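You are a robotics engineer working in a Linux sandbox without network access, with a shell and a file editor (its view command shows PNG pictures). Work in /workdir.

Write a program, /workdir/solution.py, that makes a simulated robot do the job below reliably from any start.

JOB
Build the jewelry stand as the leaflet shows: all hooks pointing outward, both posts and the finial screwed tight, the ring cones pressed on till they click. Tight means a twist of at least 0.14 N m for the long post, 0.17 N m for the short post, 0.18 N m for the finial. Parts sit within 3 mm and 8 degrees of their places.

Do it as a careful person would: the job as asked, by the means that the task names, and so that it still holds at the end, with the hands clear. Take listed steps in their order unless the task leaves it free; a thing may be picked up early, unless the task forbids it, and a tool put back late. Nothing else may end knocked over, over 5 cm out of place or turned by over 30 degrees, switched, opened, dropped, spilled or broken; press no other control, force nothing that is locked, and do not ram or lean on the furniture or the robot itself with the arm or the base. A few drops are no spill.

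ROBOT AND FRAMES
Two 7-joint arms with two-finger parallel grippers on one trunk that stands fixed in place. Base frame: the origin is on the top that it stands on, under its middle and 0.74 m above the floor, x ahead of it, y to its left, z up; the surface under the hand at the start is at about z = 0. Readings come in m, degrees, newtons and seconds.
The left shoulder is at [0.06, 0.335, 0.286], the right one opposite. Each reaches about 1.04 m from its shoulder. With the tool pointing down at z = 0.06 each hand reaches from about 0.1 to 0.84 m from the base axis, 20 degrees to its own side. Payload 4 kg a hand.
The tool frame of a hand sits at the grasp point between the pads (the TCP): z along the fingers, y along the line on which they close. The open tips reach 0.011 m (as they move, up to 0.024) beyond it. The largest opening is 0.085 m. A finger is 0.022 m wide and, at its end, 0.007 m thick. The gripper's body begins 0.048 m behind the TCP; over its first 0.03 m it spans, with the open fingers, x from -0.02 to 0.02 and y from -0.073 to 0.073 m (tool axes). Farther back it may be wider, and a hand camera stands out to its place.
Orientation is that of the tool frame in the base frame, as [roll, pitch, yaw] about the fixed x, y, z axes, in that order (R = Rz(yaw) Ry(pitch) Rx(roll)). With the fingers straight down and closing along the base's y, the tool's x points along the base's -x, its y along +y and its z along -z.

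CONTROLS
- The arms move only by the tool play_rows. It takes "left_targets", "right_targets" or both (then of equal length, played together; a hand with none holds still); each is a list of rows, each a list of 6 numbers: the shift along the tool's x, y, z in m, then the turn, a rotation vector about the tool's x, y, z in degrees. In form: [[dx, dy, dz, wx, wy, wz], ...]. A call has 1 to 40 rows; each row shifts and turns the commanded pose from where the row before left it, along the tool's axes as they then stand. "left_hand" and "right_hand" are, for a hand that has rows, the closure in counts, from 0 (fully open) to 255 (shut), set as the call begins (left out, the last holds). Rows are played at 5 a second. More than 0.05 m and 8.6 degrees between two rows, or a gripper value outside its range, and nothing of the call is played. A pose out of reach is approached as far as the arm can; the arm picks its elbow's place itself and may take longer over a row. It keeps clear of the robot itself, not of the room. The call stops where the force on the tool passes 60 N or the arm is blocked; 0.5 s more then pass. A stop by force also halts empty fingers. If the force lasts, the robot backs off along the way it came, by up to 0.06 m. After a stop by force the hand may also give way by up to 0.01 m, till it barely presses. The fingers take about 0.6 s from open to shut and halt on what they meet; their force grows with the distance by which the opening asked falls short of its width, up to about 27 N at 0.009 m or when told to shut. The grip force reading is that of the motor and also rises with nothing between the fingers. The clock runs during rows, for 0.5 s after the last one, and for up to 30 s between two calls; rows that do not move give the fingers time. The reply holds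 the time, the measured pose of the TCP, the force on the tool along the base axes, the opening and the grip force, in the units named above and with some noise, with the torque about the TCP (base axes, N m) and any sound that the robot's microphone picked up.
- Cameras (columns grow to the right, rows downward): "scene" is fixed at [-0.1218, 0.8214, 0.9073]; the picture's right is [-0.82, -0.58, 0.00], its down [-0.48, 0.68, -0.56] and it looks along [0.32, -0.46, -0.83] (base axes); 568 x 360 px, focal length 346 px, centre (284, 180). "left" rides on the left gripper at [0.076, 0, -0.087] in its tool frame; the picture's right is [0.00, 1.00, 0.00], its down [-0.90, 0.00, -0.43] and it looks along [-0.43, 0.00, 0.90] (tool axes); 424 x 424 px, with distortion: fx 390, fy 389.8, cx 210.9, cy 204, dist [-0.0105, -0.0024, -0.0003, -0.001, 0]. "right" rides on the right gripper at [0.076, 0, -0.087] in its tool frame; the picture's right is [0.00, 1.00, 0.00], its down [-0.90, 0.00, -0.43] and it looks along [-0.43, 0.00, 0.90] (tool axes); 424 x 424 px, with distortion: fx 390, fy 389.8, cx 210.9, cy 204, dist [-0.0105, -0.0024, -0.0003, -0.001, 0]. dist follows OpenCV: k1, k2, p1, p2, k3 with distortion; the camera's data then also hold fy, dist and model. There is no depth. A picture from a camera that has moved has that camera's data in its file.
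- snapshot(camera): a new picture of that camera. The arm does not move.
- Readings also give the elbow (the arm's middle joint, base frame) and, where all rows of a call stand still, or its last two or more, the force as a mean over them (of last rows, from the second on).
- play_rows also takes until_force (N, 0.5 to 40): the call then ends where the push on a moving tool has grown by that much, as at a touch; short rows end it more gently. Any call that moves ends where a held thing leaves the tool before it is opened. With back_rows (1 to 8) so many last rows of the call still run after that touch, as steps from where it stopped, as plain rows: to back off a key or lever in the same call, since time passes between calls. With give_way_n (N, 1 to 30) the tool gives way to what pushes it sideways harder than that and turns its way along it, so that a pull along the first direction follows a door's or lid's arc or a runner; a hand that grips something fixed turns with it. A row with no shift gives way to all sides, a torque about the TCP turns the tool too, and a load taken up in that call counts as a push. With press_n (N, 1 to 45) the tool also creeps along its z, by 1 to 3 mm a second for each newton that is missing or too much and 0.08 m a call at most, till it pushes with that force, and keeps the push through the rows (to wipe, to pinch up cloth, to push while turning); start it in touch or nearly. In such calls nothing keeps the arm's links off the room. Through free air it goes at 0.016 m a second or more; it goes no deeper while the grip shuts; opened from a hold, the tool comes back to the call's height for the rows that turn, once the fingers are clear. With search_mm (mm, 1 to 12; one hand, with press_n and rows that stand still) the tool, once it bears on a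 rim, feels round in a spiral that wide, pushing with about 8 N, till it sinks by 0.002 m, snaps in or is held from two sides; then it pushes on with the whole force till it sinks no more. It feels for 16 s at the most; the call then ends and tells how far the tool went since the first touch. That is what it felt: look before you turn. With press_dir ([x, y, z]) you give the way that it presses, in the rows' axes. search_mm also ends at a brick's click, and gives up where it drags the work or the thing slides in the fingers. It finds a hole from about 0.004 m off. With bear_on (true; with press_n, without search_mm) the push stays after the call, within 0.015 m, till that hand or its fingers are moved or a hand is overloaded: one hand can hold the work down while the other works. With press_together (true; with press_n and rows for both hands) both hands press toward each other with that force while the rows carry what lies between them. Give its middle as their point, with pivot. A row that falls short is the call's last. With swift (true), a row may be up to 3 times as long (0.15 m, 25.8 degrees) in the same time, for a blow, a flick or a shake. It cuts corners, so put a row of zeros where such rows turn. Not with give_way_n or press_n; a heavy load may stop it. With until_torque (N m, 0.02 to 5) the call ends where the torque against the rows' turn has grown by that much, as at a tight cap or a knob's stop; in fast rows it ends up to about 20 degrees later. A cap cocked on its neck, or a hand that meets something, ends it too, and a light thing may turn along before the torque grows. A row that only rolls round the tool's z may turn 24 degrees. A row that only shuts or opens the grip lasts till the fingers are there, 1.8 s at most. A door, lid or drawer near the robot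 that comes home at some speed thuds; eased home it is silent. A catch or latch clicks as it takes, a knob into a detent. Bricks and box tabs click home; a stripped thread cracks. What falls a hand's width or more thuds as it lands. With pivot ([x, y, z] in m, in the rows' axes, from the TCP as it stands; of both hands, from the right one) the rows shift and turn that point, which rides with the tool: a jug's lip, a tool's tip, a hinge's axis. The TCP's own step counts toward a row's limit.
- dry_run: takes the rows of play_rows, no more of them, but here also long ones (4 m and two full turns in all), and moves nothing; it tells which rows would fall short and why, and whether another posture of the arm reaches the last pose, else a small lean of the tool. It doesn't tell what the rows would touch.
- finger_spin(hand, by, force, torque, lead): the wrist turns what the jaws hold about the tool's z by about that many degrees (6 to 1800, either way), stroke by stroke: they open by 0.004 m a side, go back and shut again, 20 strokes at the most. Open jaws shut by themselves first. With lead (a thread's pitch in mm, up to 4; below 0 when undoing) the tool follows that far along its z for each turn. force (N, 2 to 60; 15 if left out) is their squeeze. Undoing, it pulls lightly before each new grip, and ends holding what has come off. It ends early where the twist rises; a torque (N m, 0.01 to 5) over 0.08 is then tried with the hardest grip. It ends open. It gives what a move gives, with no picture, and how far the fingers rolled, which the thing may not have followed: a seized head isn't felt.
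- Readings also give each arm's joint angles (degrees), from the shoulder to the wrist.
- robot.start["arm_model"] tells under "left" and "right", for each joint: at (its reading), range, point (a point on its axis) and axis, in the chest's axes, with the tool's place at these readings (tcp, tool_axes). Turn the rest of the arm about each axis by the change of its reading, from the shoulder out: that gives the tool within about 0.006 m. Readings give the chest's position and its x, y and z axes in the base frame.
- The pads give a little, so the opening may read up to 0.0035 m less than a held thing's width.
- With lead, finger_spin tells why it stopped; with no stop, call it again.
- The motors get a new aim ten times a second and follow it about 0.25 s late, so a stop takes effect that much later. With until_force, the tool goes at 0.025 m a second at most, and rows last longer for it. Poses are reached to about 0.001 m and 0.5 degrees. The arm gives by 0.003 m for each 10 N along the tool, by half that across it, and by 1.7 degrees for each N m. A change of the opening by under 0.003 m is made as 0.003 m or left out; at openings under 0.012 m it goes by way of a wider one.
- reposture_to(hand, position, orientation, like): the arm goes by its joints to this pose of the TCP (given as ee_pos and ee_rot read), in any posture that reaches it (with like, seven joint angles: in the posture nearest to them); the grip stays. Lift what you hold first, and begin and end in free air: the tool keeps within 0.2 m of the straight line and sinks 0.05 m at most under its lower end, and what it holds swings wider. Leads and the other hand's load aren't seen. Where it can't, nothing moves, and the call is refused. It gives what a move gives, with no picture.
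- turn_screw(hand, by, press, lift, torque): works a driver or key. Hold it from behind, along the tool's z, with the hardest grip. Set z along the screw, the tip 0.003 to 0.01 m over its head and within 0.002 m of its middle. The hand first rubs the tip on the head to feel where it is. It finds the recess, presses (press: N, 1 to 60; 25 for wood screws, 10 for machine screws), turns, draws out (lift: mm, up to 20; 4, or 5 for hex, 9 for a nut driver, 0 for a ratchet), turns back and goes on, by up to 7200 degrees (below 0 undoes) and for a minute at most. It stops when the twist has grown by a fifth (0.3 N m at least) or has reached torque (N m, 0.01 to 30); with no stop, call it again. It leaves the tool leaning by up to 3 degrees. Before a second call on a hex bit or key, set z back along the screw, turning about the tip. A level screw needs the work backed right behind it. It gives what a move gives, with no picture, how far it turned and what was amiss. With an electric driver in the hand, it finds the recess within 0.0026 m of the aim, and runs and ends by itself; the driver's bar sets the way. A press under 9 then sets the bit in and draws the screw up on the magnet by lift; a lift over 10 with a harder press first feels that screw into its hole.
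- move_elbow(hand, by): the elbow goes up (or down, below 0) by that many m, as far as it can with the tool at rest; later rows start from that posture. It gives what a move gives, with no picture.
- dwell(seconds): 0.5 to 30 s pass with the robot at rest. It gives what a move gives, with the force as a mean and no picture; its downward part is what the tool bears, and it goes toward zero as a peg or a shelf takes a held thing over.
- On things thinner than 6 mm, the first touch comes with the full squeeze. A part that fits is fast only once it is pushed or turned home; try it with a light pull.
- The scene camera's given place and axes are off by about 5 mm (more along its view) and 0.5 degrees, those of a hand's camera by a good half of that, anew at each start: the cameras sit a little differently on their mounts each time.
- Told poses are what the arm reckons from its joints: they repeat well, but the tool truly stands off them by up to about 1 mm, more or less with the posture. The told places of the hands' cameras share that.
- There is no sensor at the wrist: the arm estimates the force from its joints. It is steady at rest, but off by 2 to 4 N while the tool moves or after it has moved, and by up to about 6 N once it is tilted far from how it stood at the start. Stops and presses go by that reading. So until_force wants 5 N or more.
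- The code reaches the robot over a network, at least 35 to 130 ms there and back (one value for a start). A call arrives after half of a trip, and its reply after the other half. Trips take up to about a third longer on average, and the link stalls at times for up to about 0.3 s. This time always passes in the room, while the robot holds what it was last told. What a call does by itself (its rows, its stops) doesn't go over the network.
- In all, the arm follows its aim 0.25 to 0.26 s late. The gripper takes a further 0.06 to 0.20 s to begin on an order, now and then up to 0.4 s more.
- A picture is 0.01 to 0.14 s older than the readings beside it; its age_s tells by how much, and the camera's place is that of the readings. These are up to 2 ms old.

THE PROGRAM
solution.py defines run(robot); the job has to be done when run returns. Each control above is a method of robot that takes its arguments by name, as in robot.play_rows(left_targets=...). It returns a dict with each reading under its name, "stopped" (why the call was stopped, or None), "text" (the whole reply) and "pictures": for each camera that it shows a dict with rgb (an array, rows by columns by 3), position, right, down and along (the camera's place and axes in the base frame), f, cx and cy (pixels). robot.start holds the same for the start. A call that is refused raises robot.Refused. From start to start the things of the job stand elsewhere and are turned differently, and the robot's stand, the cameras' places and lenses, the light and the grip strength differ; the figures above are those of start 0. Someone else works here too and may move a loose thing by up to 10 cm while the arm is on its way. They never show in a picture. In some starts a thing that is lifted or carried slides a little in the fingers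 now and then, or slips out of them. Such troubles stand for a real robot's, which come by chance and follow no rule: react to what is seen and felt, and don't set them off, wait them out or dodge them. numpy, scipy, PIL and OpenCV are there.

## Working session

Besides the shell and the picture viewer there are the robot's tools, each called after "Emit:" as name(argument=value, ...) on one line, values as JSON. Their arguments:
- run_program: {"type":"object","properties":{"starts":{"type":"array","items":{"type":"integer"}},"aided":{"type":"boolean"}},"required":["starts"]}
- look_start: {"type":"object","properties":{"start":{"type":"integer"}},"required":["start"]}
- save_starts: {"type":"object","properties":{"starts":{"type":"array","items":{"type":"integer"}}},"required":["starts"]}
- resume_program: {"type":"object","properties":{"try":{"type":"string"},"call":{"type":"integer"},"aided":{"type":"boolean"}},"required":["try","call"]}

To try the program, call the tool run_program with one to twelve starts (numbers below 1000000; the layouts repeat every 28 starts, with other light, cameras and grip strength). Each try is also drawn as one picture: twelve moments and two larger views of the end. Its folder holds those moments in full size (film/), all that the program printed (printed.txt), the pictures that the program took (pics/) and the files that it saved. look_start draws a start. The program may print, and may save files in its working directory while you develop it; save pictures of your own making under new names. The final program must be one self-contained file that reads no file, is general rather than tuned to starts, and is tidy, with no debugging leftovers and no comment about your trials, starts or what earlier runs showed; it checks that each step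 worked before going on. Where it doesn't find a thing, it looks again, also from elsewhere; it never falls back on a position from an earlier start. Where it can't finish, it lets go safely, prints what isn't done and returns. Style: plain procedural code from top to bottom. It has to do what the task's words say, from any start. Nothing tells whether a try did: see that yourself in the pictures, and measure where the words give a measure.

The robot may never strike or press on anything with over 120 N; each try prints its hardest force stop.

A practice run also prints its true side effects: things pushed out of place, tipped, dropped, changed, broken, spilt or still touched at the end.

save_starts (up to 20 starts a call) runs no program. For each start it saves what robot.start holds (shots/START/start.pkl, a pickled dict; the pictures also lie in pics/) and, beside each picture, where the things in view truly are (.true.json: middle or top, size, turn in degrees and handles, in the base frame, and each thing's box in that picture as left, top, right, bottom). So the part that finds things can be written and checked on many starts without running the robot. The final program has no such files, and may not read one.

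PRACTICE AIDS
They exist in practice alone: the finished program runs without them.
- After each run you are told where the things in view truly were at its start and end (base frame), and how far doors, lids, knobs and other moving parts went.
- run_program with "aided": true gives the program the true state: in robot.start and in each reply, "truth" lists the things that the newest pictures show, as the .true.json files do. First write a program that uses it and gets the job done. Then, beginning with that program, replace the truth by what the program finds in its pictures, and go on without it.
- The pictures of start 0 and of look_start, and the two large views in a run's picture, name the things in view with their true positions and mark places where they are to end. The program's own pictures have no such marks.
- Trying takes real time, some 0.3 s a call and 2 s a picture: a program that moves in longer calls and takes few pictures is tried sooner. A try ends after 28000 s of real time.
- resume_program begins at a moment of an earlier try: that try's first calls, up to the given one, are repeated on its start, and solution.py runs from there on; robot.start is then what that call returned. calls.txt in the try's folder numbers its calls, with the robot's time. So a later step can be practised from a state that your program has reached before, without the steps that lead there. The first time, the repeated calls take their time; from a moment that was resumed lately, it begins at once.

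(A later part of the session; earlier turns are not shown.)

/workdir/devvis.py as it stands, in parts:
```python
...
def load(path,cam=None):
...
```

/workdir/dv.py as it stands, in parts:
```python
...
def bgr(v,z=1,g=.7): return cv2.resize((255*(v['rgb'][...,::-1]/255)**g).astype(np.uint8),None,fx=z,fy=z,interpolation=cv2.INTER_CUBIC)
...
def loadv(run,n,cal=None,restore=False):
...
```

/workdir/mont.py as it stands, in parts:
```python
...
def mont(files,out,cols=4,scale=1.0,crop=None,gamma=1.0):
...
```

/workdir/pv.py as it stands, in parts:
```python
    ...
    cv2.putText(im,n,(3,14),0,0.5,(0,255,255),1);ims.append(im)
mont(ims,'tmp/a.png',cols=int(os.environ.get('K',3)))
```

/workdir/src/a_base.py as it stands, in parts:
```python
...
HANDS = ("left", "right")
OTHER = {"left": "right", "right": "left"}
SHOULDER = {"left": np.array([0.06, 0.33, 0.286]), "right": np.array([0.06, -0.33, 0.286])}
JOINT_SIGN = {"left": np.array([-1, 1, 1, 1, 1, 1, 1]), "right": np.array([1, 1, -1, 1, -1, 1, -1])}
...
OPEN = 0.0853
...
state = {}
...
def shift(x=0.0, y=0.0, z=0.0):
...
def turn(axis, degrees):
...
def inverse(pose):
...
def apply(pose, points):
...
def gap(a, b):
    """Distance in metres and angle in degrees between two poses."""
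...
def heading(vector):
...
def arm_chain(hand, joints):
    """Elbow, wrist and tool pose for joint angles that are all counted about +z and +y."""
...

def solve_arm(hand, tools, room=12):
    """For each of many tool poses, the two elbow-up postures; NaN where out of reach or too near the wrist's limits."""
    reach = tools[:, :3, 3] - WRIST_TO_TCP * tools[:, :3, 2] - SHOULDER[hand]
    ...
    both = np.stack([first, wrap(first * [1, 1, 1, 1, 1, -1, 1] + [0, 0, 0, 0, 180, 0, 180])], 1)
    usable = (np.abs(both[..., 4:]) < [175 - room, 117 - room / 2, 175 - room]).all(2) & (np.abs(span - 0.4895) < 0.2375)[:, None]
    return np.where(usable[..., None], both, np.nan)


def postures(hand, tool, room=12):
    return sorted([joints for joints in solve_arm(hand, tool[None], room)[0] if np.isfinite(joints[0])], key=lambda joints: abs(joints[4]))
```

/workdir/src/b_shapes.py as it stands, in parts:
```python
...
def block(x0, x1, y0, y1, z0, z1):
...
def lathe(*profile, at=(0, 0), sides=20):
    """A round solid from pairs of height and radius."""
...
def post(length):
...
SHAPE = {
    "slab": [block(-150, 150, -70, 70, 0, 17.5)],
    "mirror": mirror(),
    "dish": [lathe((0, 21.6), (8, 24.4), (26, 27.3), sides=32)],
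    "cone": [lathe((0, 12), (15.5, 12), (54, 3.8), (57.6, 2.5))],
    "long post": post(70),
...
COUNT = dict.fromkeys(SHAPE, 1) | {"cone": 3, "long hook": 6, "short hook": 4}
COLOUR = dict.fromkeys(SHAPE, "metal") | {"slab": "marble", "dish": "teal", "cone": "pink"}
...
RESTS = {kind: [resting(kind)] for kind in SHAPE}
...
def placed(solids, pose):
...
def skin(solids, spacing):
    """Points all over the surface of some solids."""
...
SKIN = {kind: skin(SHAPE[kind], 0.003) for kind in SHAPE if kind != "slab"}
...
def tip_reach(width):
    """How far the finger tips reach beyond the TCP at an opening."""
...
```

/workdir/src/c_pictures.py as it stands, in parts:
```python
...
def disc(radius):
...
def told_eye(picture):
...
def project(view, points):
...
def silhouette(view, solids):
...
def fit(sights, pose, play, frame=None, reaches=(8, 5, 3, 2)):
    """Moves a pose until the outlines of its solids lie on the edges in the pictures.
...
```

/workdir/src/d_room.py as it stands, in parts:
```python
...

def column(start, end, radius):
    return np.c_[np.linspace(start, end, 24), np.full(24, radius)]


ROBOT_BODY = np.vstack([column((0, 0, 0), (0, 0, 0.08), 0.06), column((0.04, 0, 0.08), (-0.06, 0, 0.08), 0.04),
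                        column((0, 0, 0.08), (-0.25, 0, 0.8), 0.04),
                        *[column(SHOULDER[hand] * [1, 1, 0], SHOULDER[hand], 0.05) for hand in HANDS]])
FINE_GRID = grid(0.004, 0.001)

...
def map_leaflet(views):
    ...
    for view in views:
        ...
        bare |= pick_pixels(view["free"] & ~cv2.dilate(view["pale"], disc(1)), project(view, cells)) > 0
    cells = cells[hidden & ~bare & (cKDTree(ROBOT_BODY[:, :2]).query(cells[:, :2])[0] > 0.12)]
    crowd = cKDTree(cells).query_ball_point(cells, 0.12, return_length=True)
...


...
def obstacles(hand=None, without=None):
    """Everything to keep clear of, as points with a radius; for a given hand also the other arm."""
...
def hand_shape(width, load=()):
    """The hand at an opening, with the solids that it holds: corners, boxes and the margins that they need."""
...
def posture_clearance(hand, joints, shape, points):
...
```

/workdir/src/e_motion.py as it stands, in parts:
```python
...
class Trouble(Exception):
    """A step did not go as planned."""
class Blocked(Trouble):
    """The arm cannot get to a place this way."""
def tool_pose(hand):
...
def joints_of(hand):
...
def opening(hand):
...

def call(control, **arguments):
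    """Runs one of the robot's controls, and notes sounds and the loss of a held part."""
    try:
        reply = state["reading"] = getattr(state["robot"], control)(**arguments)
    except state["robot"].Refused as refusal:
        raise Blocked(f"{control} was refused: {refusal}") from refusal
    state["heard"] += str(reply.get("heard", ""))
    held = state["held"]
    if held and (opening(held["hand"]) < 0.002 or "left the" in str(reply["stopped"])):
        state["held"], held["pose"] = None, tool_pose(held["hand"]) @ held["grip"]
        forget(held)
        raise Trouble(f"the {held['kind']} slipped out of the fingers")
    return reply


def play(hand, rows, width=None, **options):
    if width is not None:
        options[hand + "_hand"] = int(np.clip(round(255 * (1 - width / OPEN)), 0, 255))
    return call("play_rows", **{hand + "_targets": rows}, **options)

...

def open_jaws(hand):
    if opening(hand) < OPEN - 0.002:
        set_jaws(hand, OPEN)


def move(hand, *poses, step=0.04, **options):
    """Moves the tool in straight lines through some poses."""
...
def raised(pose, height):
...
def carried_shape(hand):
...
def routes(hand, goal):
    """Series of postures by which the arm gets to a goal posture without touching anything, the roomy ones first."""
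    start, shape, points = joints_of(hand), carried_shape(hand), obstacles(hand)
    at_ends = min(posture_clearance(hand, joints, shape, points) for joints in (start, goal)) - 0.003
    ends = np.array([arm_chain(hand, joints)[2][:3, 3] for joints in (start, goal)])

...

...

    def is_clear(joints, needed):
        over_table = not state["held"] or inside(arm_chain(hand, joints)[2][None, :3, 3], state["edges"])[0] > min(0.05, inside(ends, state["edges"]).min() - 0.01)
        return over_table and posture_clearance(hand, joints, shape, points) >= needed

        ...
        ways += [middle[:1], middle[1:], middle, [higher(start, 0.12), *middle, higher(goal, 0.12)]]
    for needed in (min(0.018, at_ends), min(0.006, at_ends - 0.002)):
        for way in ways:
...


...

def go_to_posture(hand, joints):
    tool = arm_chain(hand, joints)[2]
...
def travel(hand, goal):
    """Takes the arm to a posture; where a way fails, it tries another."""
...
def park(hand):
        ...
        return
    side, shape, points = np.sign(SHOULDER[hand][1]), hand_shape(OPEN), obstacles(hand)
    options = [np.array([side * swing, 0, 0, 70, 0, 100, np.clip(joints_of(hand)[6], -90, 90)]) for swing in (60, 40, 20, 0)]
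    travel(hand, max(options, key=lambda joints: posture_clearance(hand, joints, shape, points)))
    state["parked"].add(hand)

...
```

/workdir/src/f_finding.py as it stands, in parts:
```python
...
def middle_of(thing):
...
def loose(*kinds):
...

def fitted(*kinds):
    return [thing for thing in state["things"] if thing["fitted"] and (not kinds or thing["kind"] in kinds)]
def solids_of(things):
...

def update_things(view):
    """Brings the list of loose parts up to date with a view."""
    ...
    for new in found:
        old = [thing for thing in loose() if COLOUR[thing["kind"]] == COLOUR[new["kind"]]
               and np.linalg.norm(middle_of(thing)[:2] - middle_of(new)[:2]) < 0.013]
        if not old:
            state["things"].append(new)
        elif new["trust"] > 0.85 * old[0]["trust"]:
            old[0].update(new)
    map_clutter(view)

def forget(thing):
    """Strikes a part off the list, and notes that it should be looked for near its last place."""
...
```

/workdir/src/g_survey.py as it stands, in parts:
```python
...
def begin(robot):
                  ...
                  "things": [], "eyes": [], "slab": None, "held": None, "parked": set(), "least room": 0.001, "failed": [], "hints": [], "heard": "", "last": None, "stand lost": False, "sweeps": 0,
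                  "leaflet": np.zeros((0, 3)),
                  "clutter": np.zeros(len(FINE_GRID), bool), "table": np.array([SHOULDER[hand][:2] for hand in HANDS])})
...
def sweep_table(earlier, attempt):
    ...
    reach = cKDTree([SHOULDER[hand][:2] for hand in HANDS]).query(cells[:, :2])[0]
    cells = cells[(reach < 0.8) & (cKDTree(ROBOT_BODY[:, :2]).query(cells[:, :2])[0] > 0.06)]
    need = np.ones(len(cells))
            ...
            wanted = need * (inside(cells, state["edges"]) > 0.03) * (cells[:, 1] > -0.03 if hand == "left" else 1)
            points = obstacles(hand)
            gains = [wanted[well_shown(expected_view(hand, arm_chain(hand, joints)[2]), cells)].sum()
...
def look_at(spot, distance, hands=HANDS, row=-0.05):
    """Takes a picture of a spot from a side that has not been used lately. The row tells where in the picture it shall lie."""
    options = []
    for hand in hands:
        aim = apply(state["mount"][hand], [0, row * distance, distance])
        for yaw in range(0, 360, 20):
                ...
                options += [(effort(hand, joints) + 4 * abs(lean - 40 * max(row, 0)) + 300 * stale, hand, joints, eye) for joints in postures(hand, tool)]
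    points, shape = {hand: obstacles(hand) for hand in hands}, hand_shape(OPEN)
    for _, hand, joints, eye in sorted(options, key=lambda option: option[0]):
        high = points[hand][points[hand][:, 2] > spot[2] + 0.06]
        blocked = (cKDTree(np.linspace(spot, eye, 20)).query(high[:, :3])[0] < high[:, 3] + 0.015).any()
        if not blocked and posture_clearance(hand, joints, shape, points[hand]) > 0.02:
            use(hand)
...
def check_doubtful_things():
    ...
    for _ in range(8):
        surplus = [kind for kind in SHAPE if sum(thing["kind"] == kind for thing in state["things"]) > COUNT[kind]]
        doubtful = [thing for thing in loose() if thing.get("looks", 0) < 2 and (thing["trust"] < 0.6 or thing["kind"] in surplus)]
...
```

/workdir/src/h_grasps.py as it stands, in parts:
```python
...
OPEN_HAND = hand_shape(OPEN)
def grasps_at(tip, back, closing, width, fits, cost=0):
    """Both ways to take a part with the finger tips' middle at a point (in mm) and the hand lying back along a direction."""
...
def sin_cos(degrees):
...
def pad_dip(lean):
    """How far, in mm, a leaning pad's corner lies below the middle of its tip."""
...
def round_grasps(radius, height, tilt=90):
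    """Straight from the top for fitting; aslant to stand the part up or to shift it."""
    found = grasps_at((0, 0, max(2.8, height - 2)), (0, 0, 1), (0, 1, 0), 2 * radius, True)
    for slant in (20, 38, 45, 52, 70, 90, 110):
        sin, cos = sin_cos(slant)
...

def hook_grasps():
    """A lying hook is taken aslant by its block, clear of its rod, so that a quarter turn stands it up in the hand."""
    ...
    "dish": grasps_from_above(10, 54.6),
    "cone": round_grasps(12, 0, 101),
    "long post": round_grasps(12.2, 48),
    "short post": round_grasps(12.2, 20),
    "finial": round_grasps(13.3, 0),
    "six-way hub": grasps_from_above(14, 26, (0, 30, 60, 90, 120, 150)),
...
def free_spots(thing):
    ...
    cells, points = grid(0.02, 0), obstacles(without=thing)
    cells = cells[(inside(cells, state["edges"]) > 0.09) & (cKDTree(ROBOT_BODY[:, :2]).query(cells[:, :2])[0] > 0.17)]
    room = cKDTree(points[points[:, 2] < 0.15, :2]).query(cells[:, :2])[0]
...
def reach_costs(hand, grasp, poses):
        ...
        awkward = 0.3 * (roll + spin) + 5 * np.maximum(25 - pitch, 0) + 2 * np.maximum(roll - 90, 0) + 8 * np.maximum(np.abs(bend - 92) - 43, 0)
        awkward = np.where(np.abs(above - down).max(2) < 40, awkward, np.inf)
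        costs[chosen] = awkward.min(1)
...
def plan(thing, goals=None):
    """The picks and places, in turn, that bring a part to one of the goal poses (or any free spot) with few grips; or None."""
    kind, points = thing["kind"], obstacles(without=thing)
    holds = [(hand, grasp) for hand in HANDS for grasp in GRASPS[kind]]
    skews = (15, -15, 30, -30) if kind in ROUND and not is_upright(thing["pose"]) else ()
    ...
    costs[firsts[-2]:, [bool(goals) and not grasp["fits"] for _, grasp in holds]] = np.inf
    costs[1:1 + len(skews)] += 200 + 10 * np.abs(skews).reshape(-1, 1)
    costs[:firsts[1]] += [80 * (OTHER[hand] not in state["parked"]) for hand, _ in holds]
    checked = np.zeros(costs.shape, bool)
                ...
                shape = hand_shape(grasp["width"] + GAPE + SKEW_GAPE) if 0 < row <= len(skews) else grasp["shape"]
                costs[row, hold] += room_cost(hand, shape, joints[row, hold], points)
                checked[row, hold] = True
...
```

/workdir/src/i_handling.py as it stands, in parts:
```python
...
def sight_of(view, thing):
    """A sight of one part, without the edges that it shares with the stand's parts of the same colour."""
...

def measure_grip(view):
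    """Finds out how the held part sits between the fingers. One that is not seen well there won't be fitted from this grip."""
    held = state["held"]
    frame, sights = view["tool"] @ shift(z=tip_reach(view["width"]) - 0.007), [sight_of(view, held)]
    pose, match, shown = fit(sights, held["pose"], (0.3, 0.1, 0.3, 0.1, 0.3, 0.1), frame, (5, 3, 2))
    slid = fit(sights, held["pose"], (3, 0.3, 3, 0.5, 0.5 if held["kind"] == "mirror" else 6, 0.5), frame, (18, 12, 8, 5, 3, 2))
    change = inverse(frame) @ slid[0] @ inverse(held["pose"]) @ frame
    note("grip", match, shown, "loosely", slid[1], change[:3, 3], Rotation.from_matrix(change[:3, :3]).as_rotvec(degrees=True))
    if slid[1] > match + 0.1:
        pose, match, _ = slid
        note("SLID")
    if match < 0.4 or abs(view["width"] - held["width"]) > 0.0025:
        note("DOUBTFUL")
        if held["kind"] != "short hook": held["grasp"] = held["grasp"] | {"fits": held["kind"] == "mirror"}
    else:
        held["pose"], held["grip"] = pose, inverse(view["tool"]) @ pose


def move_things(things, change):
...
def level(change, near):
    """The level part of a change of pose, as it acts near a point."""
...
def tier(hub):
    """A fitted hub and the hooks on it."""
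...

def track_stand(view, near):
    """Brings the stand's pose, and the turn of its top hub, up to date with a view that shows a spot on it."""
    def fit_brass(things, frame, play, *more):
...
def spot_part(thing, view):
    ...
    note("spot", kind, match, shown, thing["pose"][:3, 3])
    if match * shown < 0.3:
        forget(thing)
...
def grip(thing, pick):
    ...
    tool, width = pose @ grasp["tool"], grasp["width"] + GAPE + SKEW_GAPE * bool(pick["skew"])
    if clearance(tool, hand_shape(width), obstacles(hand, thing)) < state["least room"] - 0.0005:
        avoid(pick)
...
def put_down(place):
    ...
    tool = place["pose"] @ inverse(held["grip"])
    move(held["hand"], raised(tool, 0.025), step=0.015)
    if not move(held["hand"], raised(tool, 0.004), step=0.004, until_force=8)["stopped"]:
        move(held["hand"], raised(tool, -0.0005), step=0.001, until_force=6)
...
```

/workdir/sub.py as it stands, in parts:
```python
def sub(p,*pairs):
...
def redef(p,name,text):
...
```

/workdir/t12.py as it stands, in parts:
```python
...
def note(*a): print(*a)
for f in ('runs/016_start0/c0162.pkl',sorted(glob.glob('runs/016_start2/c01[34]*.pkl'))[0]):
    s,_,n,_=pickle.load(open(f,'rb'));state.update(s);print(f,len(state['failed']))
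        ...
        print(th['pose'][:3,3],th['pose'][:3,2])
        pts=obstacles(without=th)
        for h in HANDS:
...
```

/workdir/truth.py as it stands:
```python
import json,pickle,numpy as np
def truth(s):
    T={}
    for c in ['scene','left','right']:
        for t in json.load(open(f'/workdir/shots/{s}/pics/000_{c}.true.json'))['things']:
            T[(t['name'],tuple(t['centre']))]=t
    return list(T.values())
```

```bash
cd /workdir && cat > t15.py <<'E'
exec(open('dv.py').read())
ims=[]
for run in ('runs/016_start0','runs/016_start2','runs/016_start4'):
  for n in range(1,20):
    v=loadv(run,n,restore=True)
    p=project(v,np.array([[0.02,0,0.04]]))[0];d=np.linalg.norm(v['eye'][:3,3]-[0,0,0.04])
    loc=apply(inverse(v['eye']),[0,0,0.04])
    if loc[2]>0 and 60<p[0]<360 and 50<p[1]<280:
        z=3;im=bgr(v,z,0.5)
        for P,c in ((apply(np.eye(4),lathe((0,60),(0.1,60),sides=40)),(0,0,255)),(np.linspace([0,0,0],[0,0,.1],11),(0,255,255)),(np.linspace([0,0,0],[.1,0,0],11),(255,255,0))):
            for q in (project(v,P)*z).astype(int): cv2.circle(im,tuple(map(int,q)),1,c,-1)
        x,y=(p*z).astype(int);im=np.pad(im,((200,200),(200,200),(0,0)))[y:y+400,x:x+400].copy()
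        cv2.putText(im,run[-1]+' %d '%n+str(v['eye'][:3,3].round(2)),(3,14),0,0.5,(0,255,255),1);ims.append(im)
print(len(ims));mont(ims[:6],'tmp/a.png',cols=3)
E
python t15.py
```

```text
0Traceback (most recent call last):
  File "/workdir/t15.py", line 14, in <module>
    print(len(ims));mont(ims[:6],'tmp/a.png',cols=3)
                    ~~~~^^^^^^^^^^^^^^^^^^^^^^^^^^^^
  File "/workdir/mont.py", line 12, in mont
    h=max(i.shape[0] for i in ims);w=max(i.shape[1] for i in ims)
ValueError: max() iterable argument is empty
```

View /workdir/tmp/a.png

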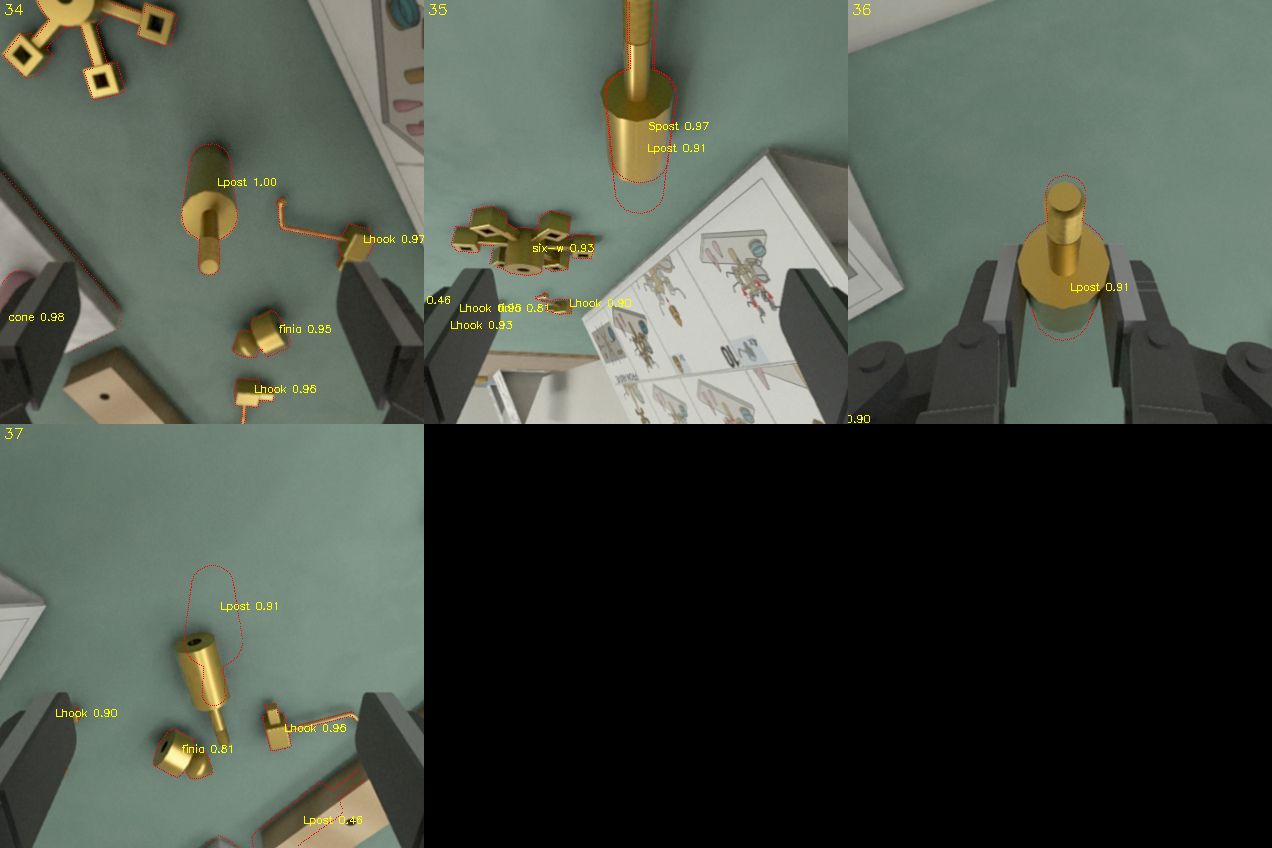

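```bash
cd /workdir && cat > t15.py <<'E'
exec(open('dv.py').read())
ims=[];C=[]
for f in sorted(glob.glob('runs/0[01][0-9]_start*/v*.pkl')):
    d=pickle.load(open(f,'rb'));pic=d['picture'];eye=told_eye(pic);loc=apply(inverse(eye),[0.02,0,0.04]);p=loc[:2]/loc[2]*390+208
    if loc[2]>0 and 30<p[0]<394 and 25<p[1]<290: C.append((f,eye[:3,3],p))
print(len(C));ch=[C[0]]
for _ in range(5): ch.append(max(C,key=lambda c:min(np.linalg.norm(c[1]-o[1]) for o in ch)))
for f,e,p in ch:
    v=loadv(f[:-9],int(f[-7:-4]),restore=True)
    z=2.5;im=bgr(v,z,0.5)
    for P,c in ((lathe((0,60),(0.1,60),sides=40),(0,0,255)),(np.linspace([0,0,0],[0,0,.1],11),(0,255,255)),(np.linspace([0,0,0],[.1,0,0],11),(255,255,0))):
        for q in (project(v,P)*z).astype(int): cv2.circle(im,tuple(map(int,q)),1,c,-1)
    x,y=(p*z).astype(int);im=np.pad(im,((200,200),(200,200),(0,0)))[y:y+400,x:x+400].copy()
    cv2.putText(im,f[5:]+str(e.round(2)),(3,14),0,0.45,(0,255,255),1);ims.append(im)
mont(ims[:6],'tmp/a.png',cols=3)
E
python t15.py
```

```text
15
```

View /workdir/tmp/a.png

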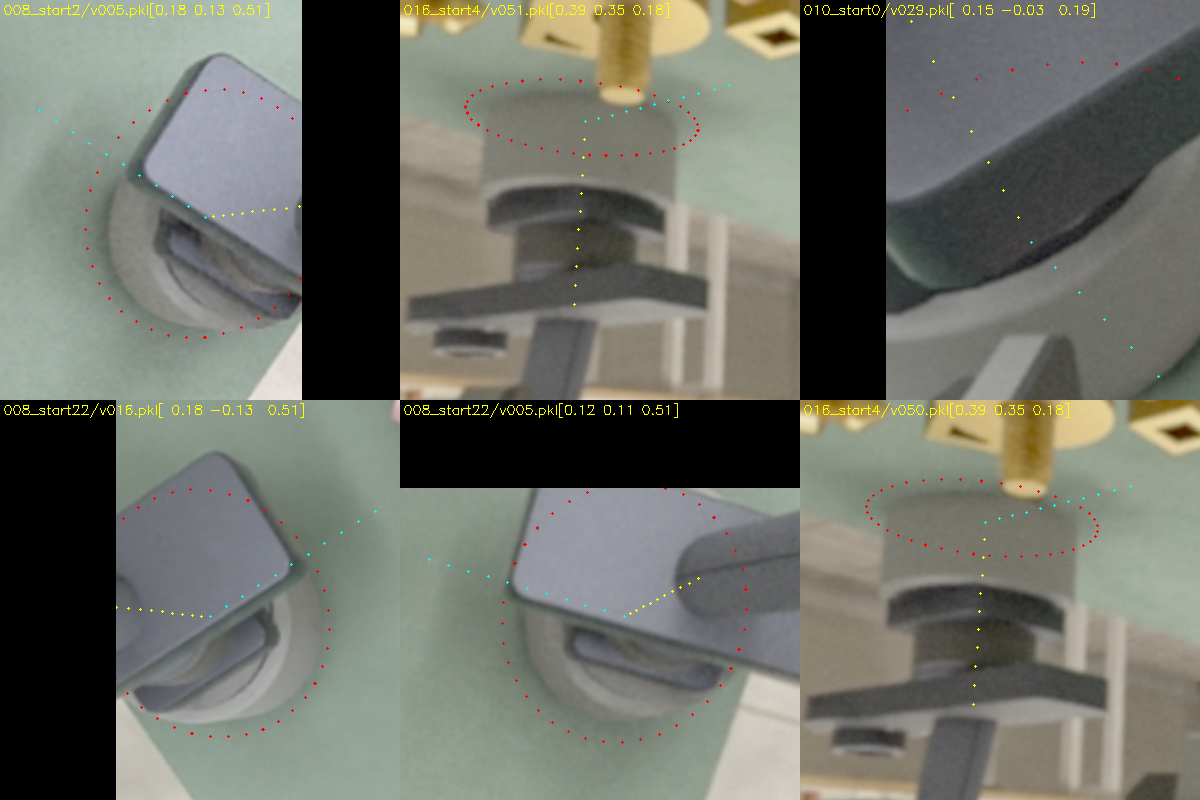

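```bash
cd /workdir && cat sub.py && cp -r src tmp/src_016 && cat > e1.py <<'E'
from sub import *
sub('a_base','def solve_arm(hand, tools, room=12):','def solve_arm(hand, tools, room=6):',
 '[175 - room, 117 - room / 2, 175 - room]','np.array([175, 117, 175]) - room',
 'def postures(hand, tool, room=12):','def postures(hand, tool, room=10):')

sub('d_room','''def column(start, end, radius):
    return np.c_[np.linspace(start, end, 24), np.full(24, radius)]


ROBOT_BODY = np.vstack([column((0, 0, 0), (0, 0, 0.08), 0.06), column((0.04, 0, 0.08), (-0.06, 0, 0.08), 0.04),
                        column((0, 0, 0.08), (-0.25, 0, 0.8), 0.04),
                        *[column(SHOULDER[hand] * [1, 1, 0], SHOULDER[hand], 0.05) for hand in HANDS]])
''','''def balls(points, radius):
    return np.c_[points, np.full(len(points), radius)]


def column(start, end, radius):
    return balls(np.linspace(start, end, 24), radius)


ROBOT_BODY = np.vstack([balls(skin([lathe((0, 50), (45, 50)), block(-100, 67, -27, 27, 45, 106)], 0.008), 0.004),
                        column((0, 0, 0.1), (-0.25, 0, 0.8), 0.035),
                        *[column(SHOULDER[hand] * [1, 1, 0], SHOULDER[hand], 0.05) for hand in HANDS]])
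FEET = cKDTree([(0, 0), SHOULDER["left"][:2], SHOULDER["right"][:2]])
''','cKDTree(ROBOT_BODY[:, :2]).query(cells[:, :2])[0] > 0.12','FEET.query(cells[:, :2])[0] > 0.14')
redef('d_room','obstacles','''def obstacles(without=None):
    """Everything to keep clear of but the arms, as points with a radius."""
    clutter = FINE_GRID[state["clutter"]]
    groups = [balls(state["leaflet"], 0.006), balls(clutter + [0, 0, 0.007], 0.002), balls(clutter + [0, 0, 0.014], 0.002)]
    groups += [balls(apply(thing["pose"], SKIN[thing["kind"]]), 0.0005) for thing in state["things"]
               if thing is not without and thing is not state["held"]]
    return np.vstack([ROBOT_BODY, *groups])


def with_other_arm(points, hand, joints=None):
    """Adds the other arm to some obstacles: in a given posture, or else parked."""
    other = OTHER[hand]
    elbow, wrist, tool = arm_chain(other, state["rest"][other] if joints is None else joints)
    return np.vstack([points, column(SHOULDER[other], elbow, 0.055), column(elbow, wrist, 0.055), column(wrist, tool[:3, 3], 0.1)])
''')

redef('e_motion','call','''def call(control, **arguments):
    """Runs one of the robot's controls, and notes sounds and the loss of a held part."""
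    try:
        reply = state["reading"] = getattr(state["robot"], control)(**arguments)
    except state["robot"].Refused as refusal:
        raise Blocked(f"{control} was refused: {refusal}") from refusal
    state["heard"] += str(reply.get("heard", ""))
    held = state["held"]
    if held and opening(held["hand"]) < 0.002:
        state["held"], held["pose"] = None, tool_pose(held["hand"]) @ held["grip"]
        forget(held)
        open_jaws(held["hand"])
        raise Trouble(f"the {held['kind']} slipped out of the fingers")
    if held and "left the" in str(reply["stopped"]):
        call("dwell", seconds=0.5)
        held.update(width=opening(held["hand"]), grasp=held["grasp"] | {"fits": False})
        raise Trouble(f"the {held['kind']} slipped and hangs in the fingers")
    return reply
''')
sub('e_motion','''    start, shape, points = joints_of(hand), carried_shape(hand), obstacles(hand)
    at_ends = min(posture_clearance(hand, joints, shape, points) for joints in (start, goal)) - 0.003
''','''    start, shape, points = joints_of(hand), carried_shape(hand), with_other_arm(obstacles(), hand, joints_of(OTHER[hand]))
    at_ends = [(end, posture_clearance(hand, end, shape, points)) for end in (start, goal)]
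''','''    def is_clear(joints, needed):
''','''    def is_clear(joints, needed):
        needed = min(needed, *[room - 0.003 + 0.001 * np.abs(joints - end).max() for end, room in at_ends])
''','(min(0.018, at_ends), min(0.006, at_ends - 0.002))','(0.02, 0.008)',
'''    side, shape, points = np.sign(SHOULDER[hand][1]), hand_shape(OPEN), obstacles(hand)
''','''    side, shape, points = np.sign(SHOULDER[hand][1]), hand_shape(OPEN), obstacles()
''','''    travel(hand, max(options, key=lambda joints: posture_clearance(hand, joints, shape, points)))
''','''    state["rest"][hand] = max(options, key=lambda joints: posture_clearance(hand, joints, shape, points))
    travel(hand, state["rest"][hand])
''')
redef('e_motion','go_to_posture','''def go_to_posture(hand, joints, splits=3):
    """Moves the arm by its joints; a move that the robot refuses as a whole is made in halves."""
    tool = arm_chain(hand, joints)[2]
    try:
        call("reposture_to", hand=hand, position=tool[:3, 3].tolist(), like=(joints * JOINT_SIGN[hand]).tolist(),
             orientation=Rotation.from_matrix(tool[:3, :3]).as_euler("xyz", degrees=True).tolist())
    except Blocked:
        if not splits:
            raise
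        go_to_posture(hand, (joints_of(hand) + joints) / 2, splits - 1)
        go_to_posture(hand, joints, splits - 1)
    distance, angle = gap(tool, tool_pose(hand))
    if distance > 0.01 or angle > 3:
        raise Blocked(f"the {hand} arm did not arrive: {state['reading']['stopped']}")
''')

sub('f_finding','''        old = [thing for thing in loose() if COLOUR[thing["kind"]] == COLOUR[new["kind"]]
               and np.linalg.norm(middle_of(thing)[:2] - middle_of(new)[:2]) < 0.013]
        if not old:
            state["things"].append(new)
        elif new["trust"] > 0.85 * old[0]["trust"]:
            old[0].update(new)
''','''        old = sorted([thing for thing in loose() if same_place(thing, new)], key=lambda thing: -thing["trust"])
        if not old:
            state["things"].append(new)
        elif new["trust"] > 0.85 * old[0]["trust"]:
            old[0].update(new)
            for thing in old[1:]:
                forget(thing)
''','''def update_things(view):''','''def same_place(one, other):
    """Whether two findings are of the same part."""
    distance = np.linalg.norm(middle_of(one)[:2] - middle_of(other)[:2])
    if distance > 0.07 or COLOUR[one["kind"]] != COLOUR[other["kind"]]:
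        return False
    first, second = [apply(thing["pose"], SKIN[thing["kind"]])[:, :2] for thing in (one, other)]
    return distance < 0.013 or any((cKDTree(a).query(b)[0] < 0.002).mean() > 0.4 for a, b in ((first, second), (second, first)))


def update_things(view):''','''def fitted(*kinds):''','''def known(kind):
    return sum(thing["kind"] == kind for thing in state["things"])


def fitted(*kinds):''')

sub('g_survey','cKDTree(ROBOT_BODY[:, :2]).query(cells[:, :2])[0] > 0.06','FEET.query(cells[:, :2])[0] > 0.06',
 'points = obstacles(hand)','points = with_other_arm(obstacles(), hand)',
 '''    points, shape = {hand: obstacles(hand) for hand in hands}, hand_shape(OPEN)
''','''    points = {hand: with_other_arm(obstacles(), hand) for hand in hands}
''','posture_clearance(hand, joints, shape, points[hand]) > 0.02:','posture_clearance(hand, joints, OPEN_HAND, points[hand]) > 0.02:',
 '''            open_jaws(hand)
            state["eyes"]''','''            if not state["held"]:
                open_jaws(hand)
            state["eyes"]''',
 '''    options = []
    for hand in hands:
''','''    hands, options = [state["held"]["hand"]] if state["held"] else hands, []
    for hand in hands:
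''','sum(thing["kind"] == kind for thing in state["things"]) > COUNT[kind]','known(kind) > COUNT[kind]',
 '"leaflet": np.zeros((0, 3)),','"leaflet": np.zeros((0, 3)), "rest": {hand: np.array([np.sign(SHOULDER[hand][1]) * 60, 0, 0, 70, 0, 100, 0]) for hand in HANDS},')

sub('h_grasps','for slant in (20, 38, 45, 52, 70, 90, 110):','for slant in (20, 38, 45, 52, 70, 130, 110, 90):',
'''def hook_grasps():''','''def end_grasps(kind):
    """Where there is no room beside a lying round part, it is shifted by its two ends."""
    rest, found = RESTS[kind][1], []
    along = 1000 * np.vstack(placed(SHAPE[kind], rest))[:, 0]
    for lean in (0, 20, -20, 35, -35):
        sin, cos = sin_cos(lean)
        tip = ((along.min() + along.max()) / 2, -7 * np.sign(lean), (1.5 if kind == "cone" else 4) + pad_dip(lean))
        found += grasps_at(tip, (0, sin, cos), (1, 0, 0), np.ptp(along), False, 400)
    return [grasp | {"tool": inverse(rest) @ grasp["tool"]} for grasp in found]


def hook_grasps():''',
'"cone": round_grasps(12, 0, 101),','"cone": end_grasps("cone") + round_grasps(12, 0, 101),',
'"short post": round_grasps(12.2, 20),','"short post": end_grasps("short post") + round_grasps(12.2, 20),',
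'"finial": round_grasps(13.3, 0),','"finial": end_grasps("finial") + round_grasps(13.3, 0),',
'cKDTree(ROBOT_BODY[:, :2]).query(cells[:, :2])[0] > 0.17','FEET.query(cells[:, :2])[0] > 0.19',
'''        awkward = np.where(np.abs(above''','''        awkward += 10 * np.maximum(np.maximum(roll, spin) - 155, 0) + 15 * np.maximum(pitch - 103, 0)
        awkward = np.where(np.abs(above''',
'''    kind, points = thing["kind"], obstacles(without=thing)
    holds''','''    kind, points = thing["kind"], {hand: with_other_arm(obstacles(without=thing), hand) for hand in HANDS}
    holds''','joints[row, hold], points)','joints[row, hold], points[hand])',
'''.reshape(-1, 1)
''','''.reshape(-1, 1) + [np.inf if grasp["width"] > 0.03 else 0 for _, grasp in holds]
''')

redef('i_handling','measure_grip','''def measure_grip(view):
    """Finds out how the held part sits between the fingers, and tells whether that is still as it was gripped."""
    held = state["held"]
    frame, sights = view["tool"] @ shift(z=tip_reach(view["width"]) - 0.007), [sight_of(view, held)]
    pose, match, shown = fit(sights, held["pose"], (0.3, 0.1, 0.3, 0.1, 0.3, 0.1), frame, (5, 3, 2))
    slid = fit(sights, held["pose"], (3, 0.3, 3, 0.5, 0.5 if held["kind"] == "mirror" else 6, 0.5), frame, (18, 12, 8, 5, 3, 2))
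    change = inverse(frame) @ slid[0] @ inverse(held["pose"]) @ frame
    note("grip", held["kind"], match, shown, "loosely", slid[1], change[:3, 3], Rotation.from_matrix(change[:3, :3]).as_rotvec(degrees=True))
    if slid[1] > match + 0.1:
        pose, match, _ = slid
    if match < 0.4 or abs(view["width"] - held["width"]) > 0.0025:
        note("DOUBTFUL")
        return False
    distance, angle = gap(inverse(frame) @ pose @ inverse(held["pose"]) @ frame, np.eye(4))
    held["pose"], held["grip"] = pose, inverse(view["tool"]) @ pose
    if distance > 0.002 or angle > 5: note("SLID")
    return distance < 0.002 and angle < 5
''')
redef('i_handling','track_stand','''def fit_brass(view, things, change, near, play, *marble):
    """The change of pose that brings some of the stand's parts onto their edges in a view."""
    covers = [thing for thing in fitted("dish", "cone", "short hook") + [state["held"]] if thing]
    free = view["free"] & ~cv2.dilate(silhouette(view, solids_of(covers)), disc(4))
    solids = solids_of([thing for thing in things if thing["kind"] not in ("dish", "cone", "short hook")])
    rest = solids_of([thing for thing in fitted() if not any(thing is other for other in things)])
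    mask = cv2.dilate(silhouette(view, placed(solids, change)), disc(1))
    sights = [(view, "brass", solids, free & (mask | ~cv2.dilate(silhouette(view, rest), disc(3))))]
    sights += [(view, "marble", outline, free & ~cv2.dilate(mask, disc(4))) for outline in marble]
    return fit(sights, change, play, shift(*near), (14, 9, 5, 3, 2))


def about(point, degrees):
    return shift(*point) @ turn("z", degrees) @ shift(*-point)


def track_hub(view, guesses):
    """Finds out how far the top hub has turned on its post."""
    for hub in fitted("six-way hub", "four-way hub")[-1:]:
        axis = hub["pose"][:3, 3]
        fits = [fit_brass(view, tier(hub), about(axis, angle), axis, (0.4, 0.4, 0.1, 0.1, 0.1, 8)) for angle in guesses]
        change, match, shown = max(fits, key=lambda option: option[1])
        note("hub", match, shown, apply(change, axis) - axis, heading(change[:3, 0]))
        if match > 0.4 and shown > 0.15:
            move_things(tier(hub), level(change, axis))


def track_stand(view, near):
    """Brings the stand's pose, and the turn of its top hub, up to date with a view that shows a spot on it."""
    track_hub(view, (0, 10, -10, 22, -22))
    change, match, shown = fit_brass(view, fitted(), np.eye(4), near, (3, 3, 0.3, 0.1, 0.1, 1), placed(SHAPE["slab"], state["slab"]["pose"]))
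    note("stand", match, shown, apply(change, near) - near, heading(change[:3, 0]))
    if match < 0.35:
        state["stand lost"] = True
        raise Trouble("the stand does not look as expected")
    move_things(fitted(), level(change, near))
    track_hub(view, (0,))
''')
sub('i_handling','if match * shown < 0.3:','if match < 0.5 or shown < 0.4:','obstacles(hand, thing))','with_other_arm(obstacles(without=thing), hand))',
'''    move(held["hand"], raised(tool, 0.025), step=0.015)
    if not move(held["hand"], raised(tool, 0.004), step=0.004, until_force=8)["stopped"]:''',
'''    if not move(held["hand"], raised(tool, 0.04), raised(tool, 0.004), step=0.005, until_force=8)["stopped"]:''')
E
python e1.py; grep -n "obstacles(" src/[a-z]_*.py
```

```text
def sub(p,*pairs):
    p='/workdir/src/'+p;s=open(p).read()
    for a,b in zip(pairs[::2],pairs[1::2]):
        assert s.count(a)==1,(p,s.count(a),a)
        s=s.replace(a,b)
    open(p,'w').write(s)
def redef(p,name,text):
    import re
    p='/workdir/src/'+p;s=open(p).read()
    m=re.search(r'^def '+name+r'\(.*?(?=\n\n\n|\Z)',s,re.S|re.M);assert m,name
    t=text.strip('\n')
    s=(s[:m.start()]+t+s[m.end():]) if t else (s[:m.start()].rstrip('\n')+s[m.end():])
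    open(p,'w').write(s.rstrip('\n')+'\n')
src/d_room.py:75:def obstacles(hand=None, without=None):
src/e_motion.py:89:    start, shape, points = joints_of(hand), carried_shape(hand), obstacles(hand)
src/e_motion.py:158:    side, shape, points = np.sign(SHOULDER[hand][1]), hand_shape(OPEN), obstacles(hand)
src/g_survey.py:47:            points = obstacles(hand)
src/g_survey.py:77:    points, shape = {hand: obstacles(hand) for hand in hands}, hand_shape(OPEN)
src/h_grasps.py:94:    cells, points = grid(0.02, 0), obstacles(without=thing)
src/h_grasps.py:162:    kind, points = thing["kind"], obstacles(without=thing)
src/i_handling.py:118:    if clearance(tool, hand_shape(width), obstacles(hand, thing)) < state["least room"] - 0.0005:Traceback (most recent call last):
  File "/workdir/e1.py", line 2, in <module>
    sub('a_base','def solve_arm(hand, tools, room=12):','def solve_arm(hand, tools, room=6):',
    ~~~^^^^^^^^^^^^^^^^^^^^^^^^^^^^^^^^^^^^^^^^^^^^^^^^^^^^^^^^^^^^^^^^^^^^^^^^^^^^^^^^^^^^^^^
     '[175 - room, 117 - room / 2, 175 - room]','np.array([175, 117, 175]) - room',
     ^^^^^^^^^^^^^^^^^^^^^^^^^^^^^^^^^^^^^^^^^^^^^^^^^^^^^^^^^^^^^^^^^^^^^^^^^^^^^^
     'def postures(hand, tool, room=12):','def postures(hand, tool, room=10):')
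     ^^^^^^^^^^^^^^^^^^^^^^^^^^^^^^^^^^^^^^^^^^^^^^^^^^^^^^^^^^^^^^^^^^^^^^^^^^
  File "/workdir/sub.py", line 2, in sub
    p='/workdir/src/'+p;s=open(p).read()
                          ~~~~^^^
FileNotFoundError: [Errno 2] No such file or directory: '/workdir/src/a_base'
```

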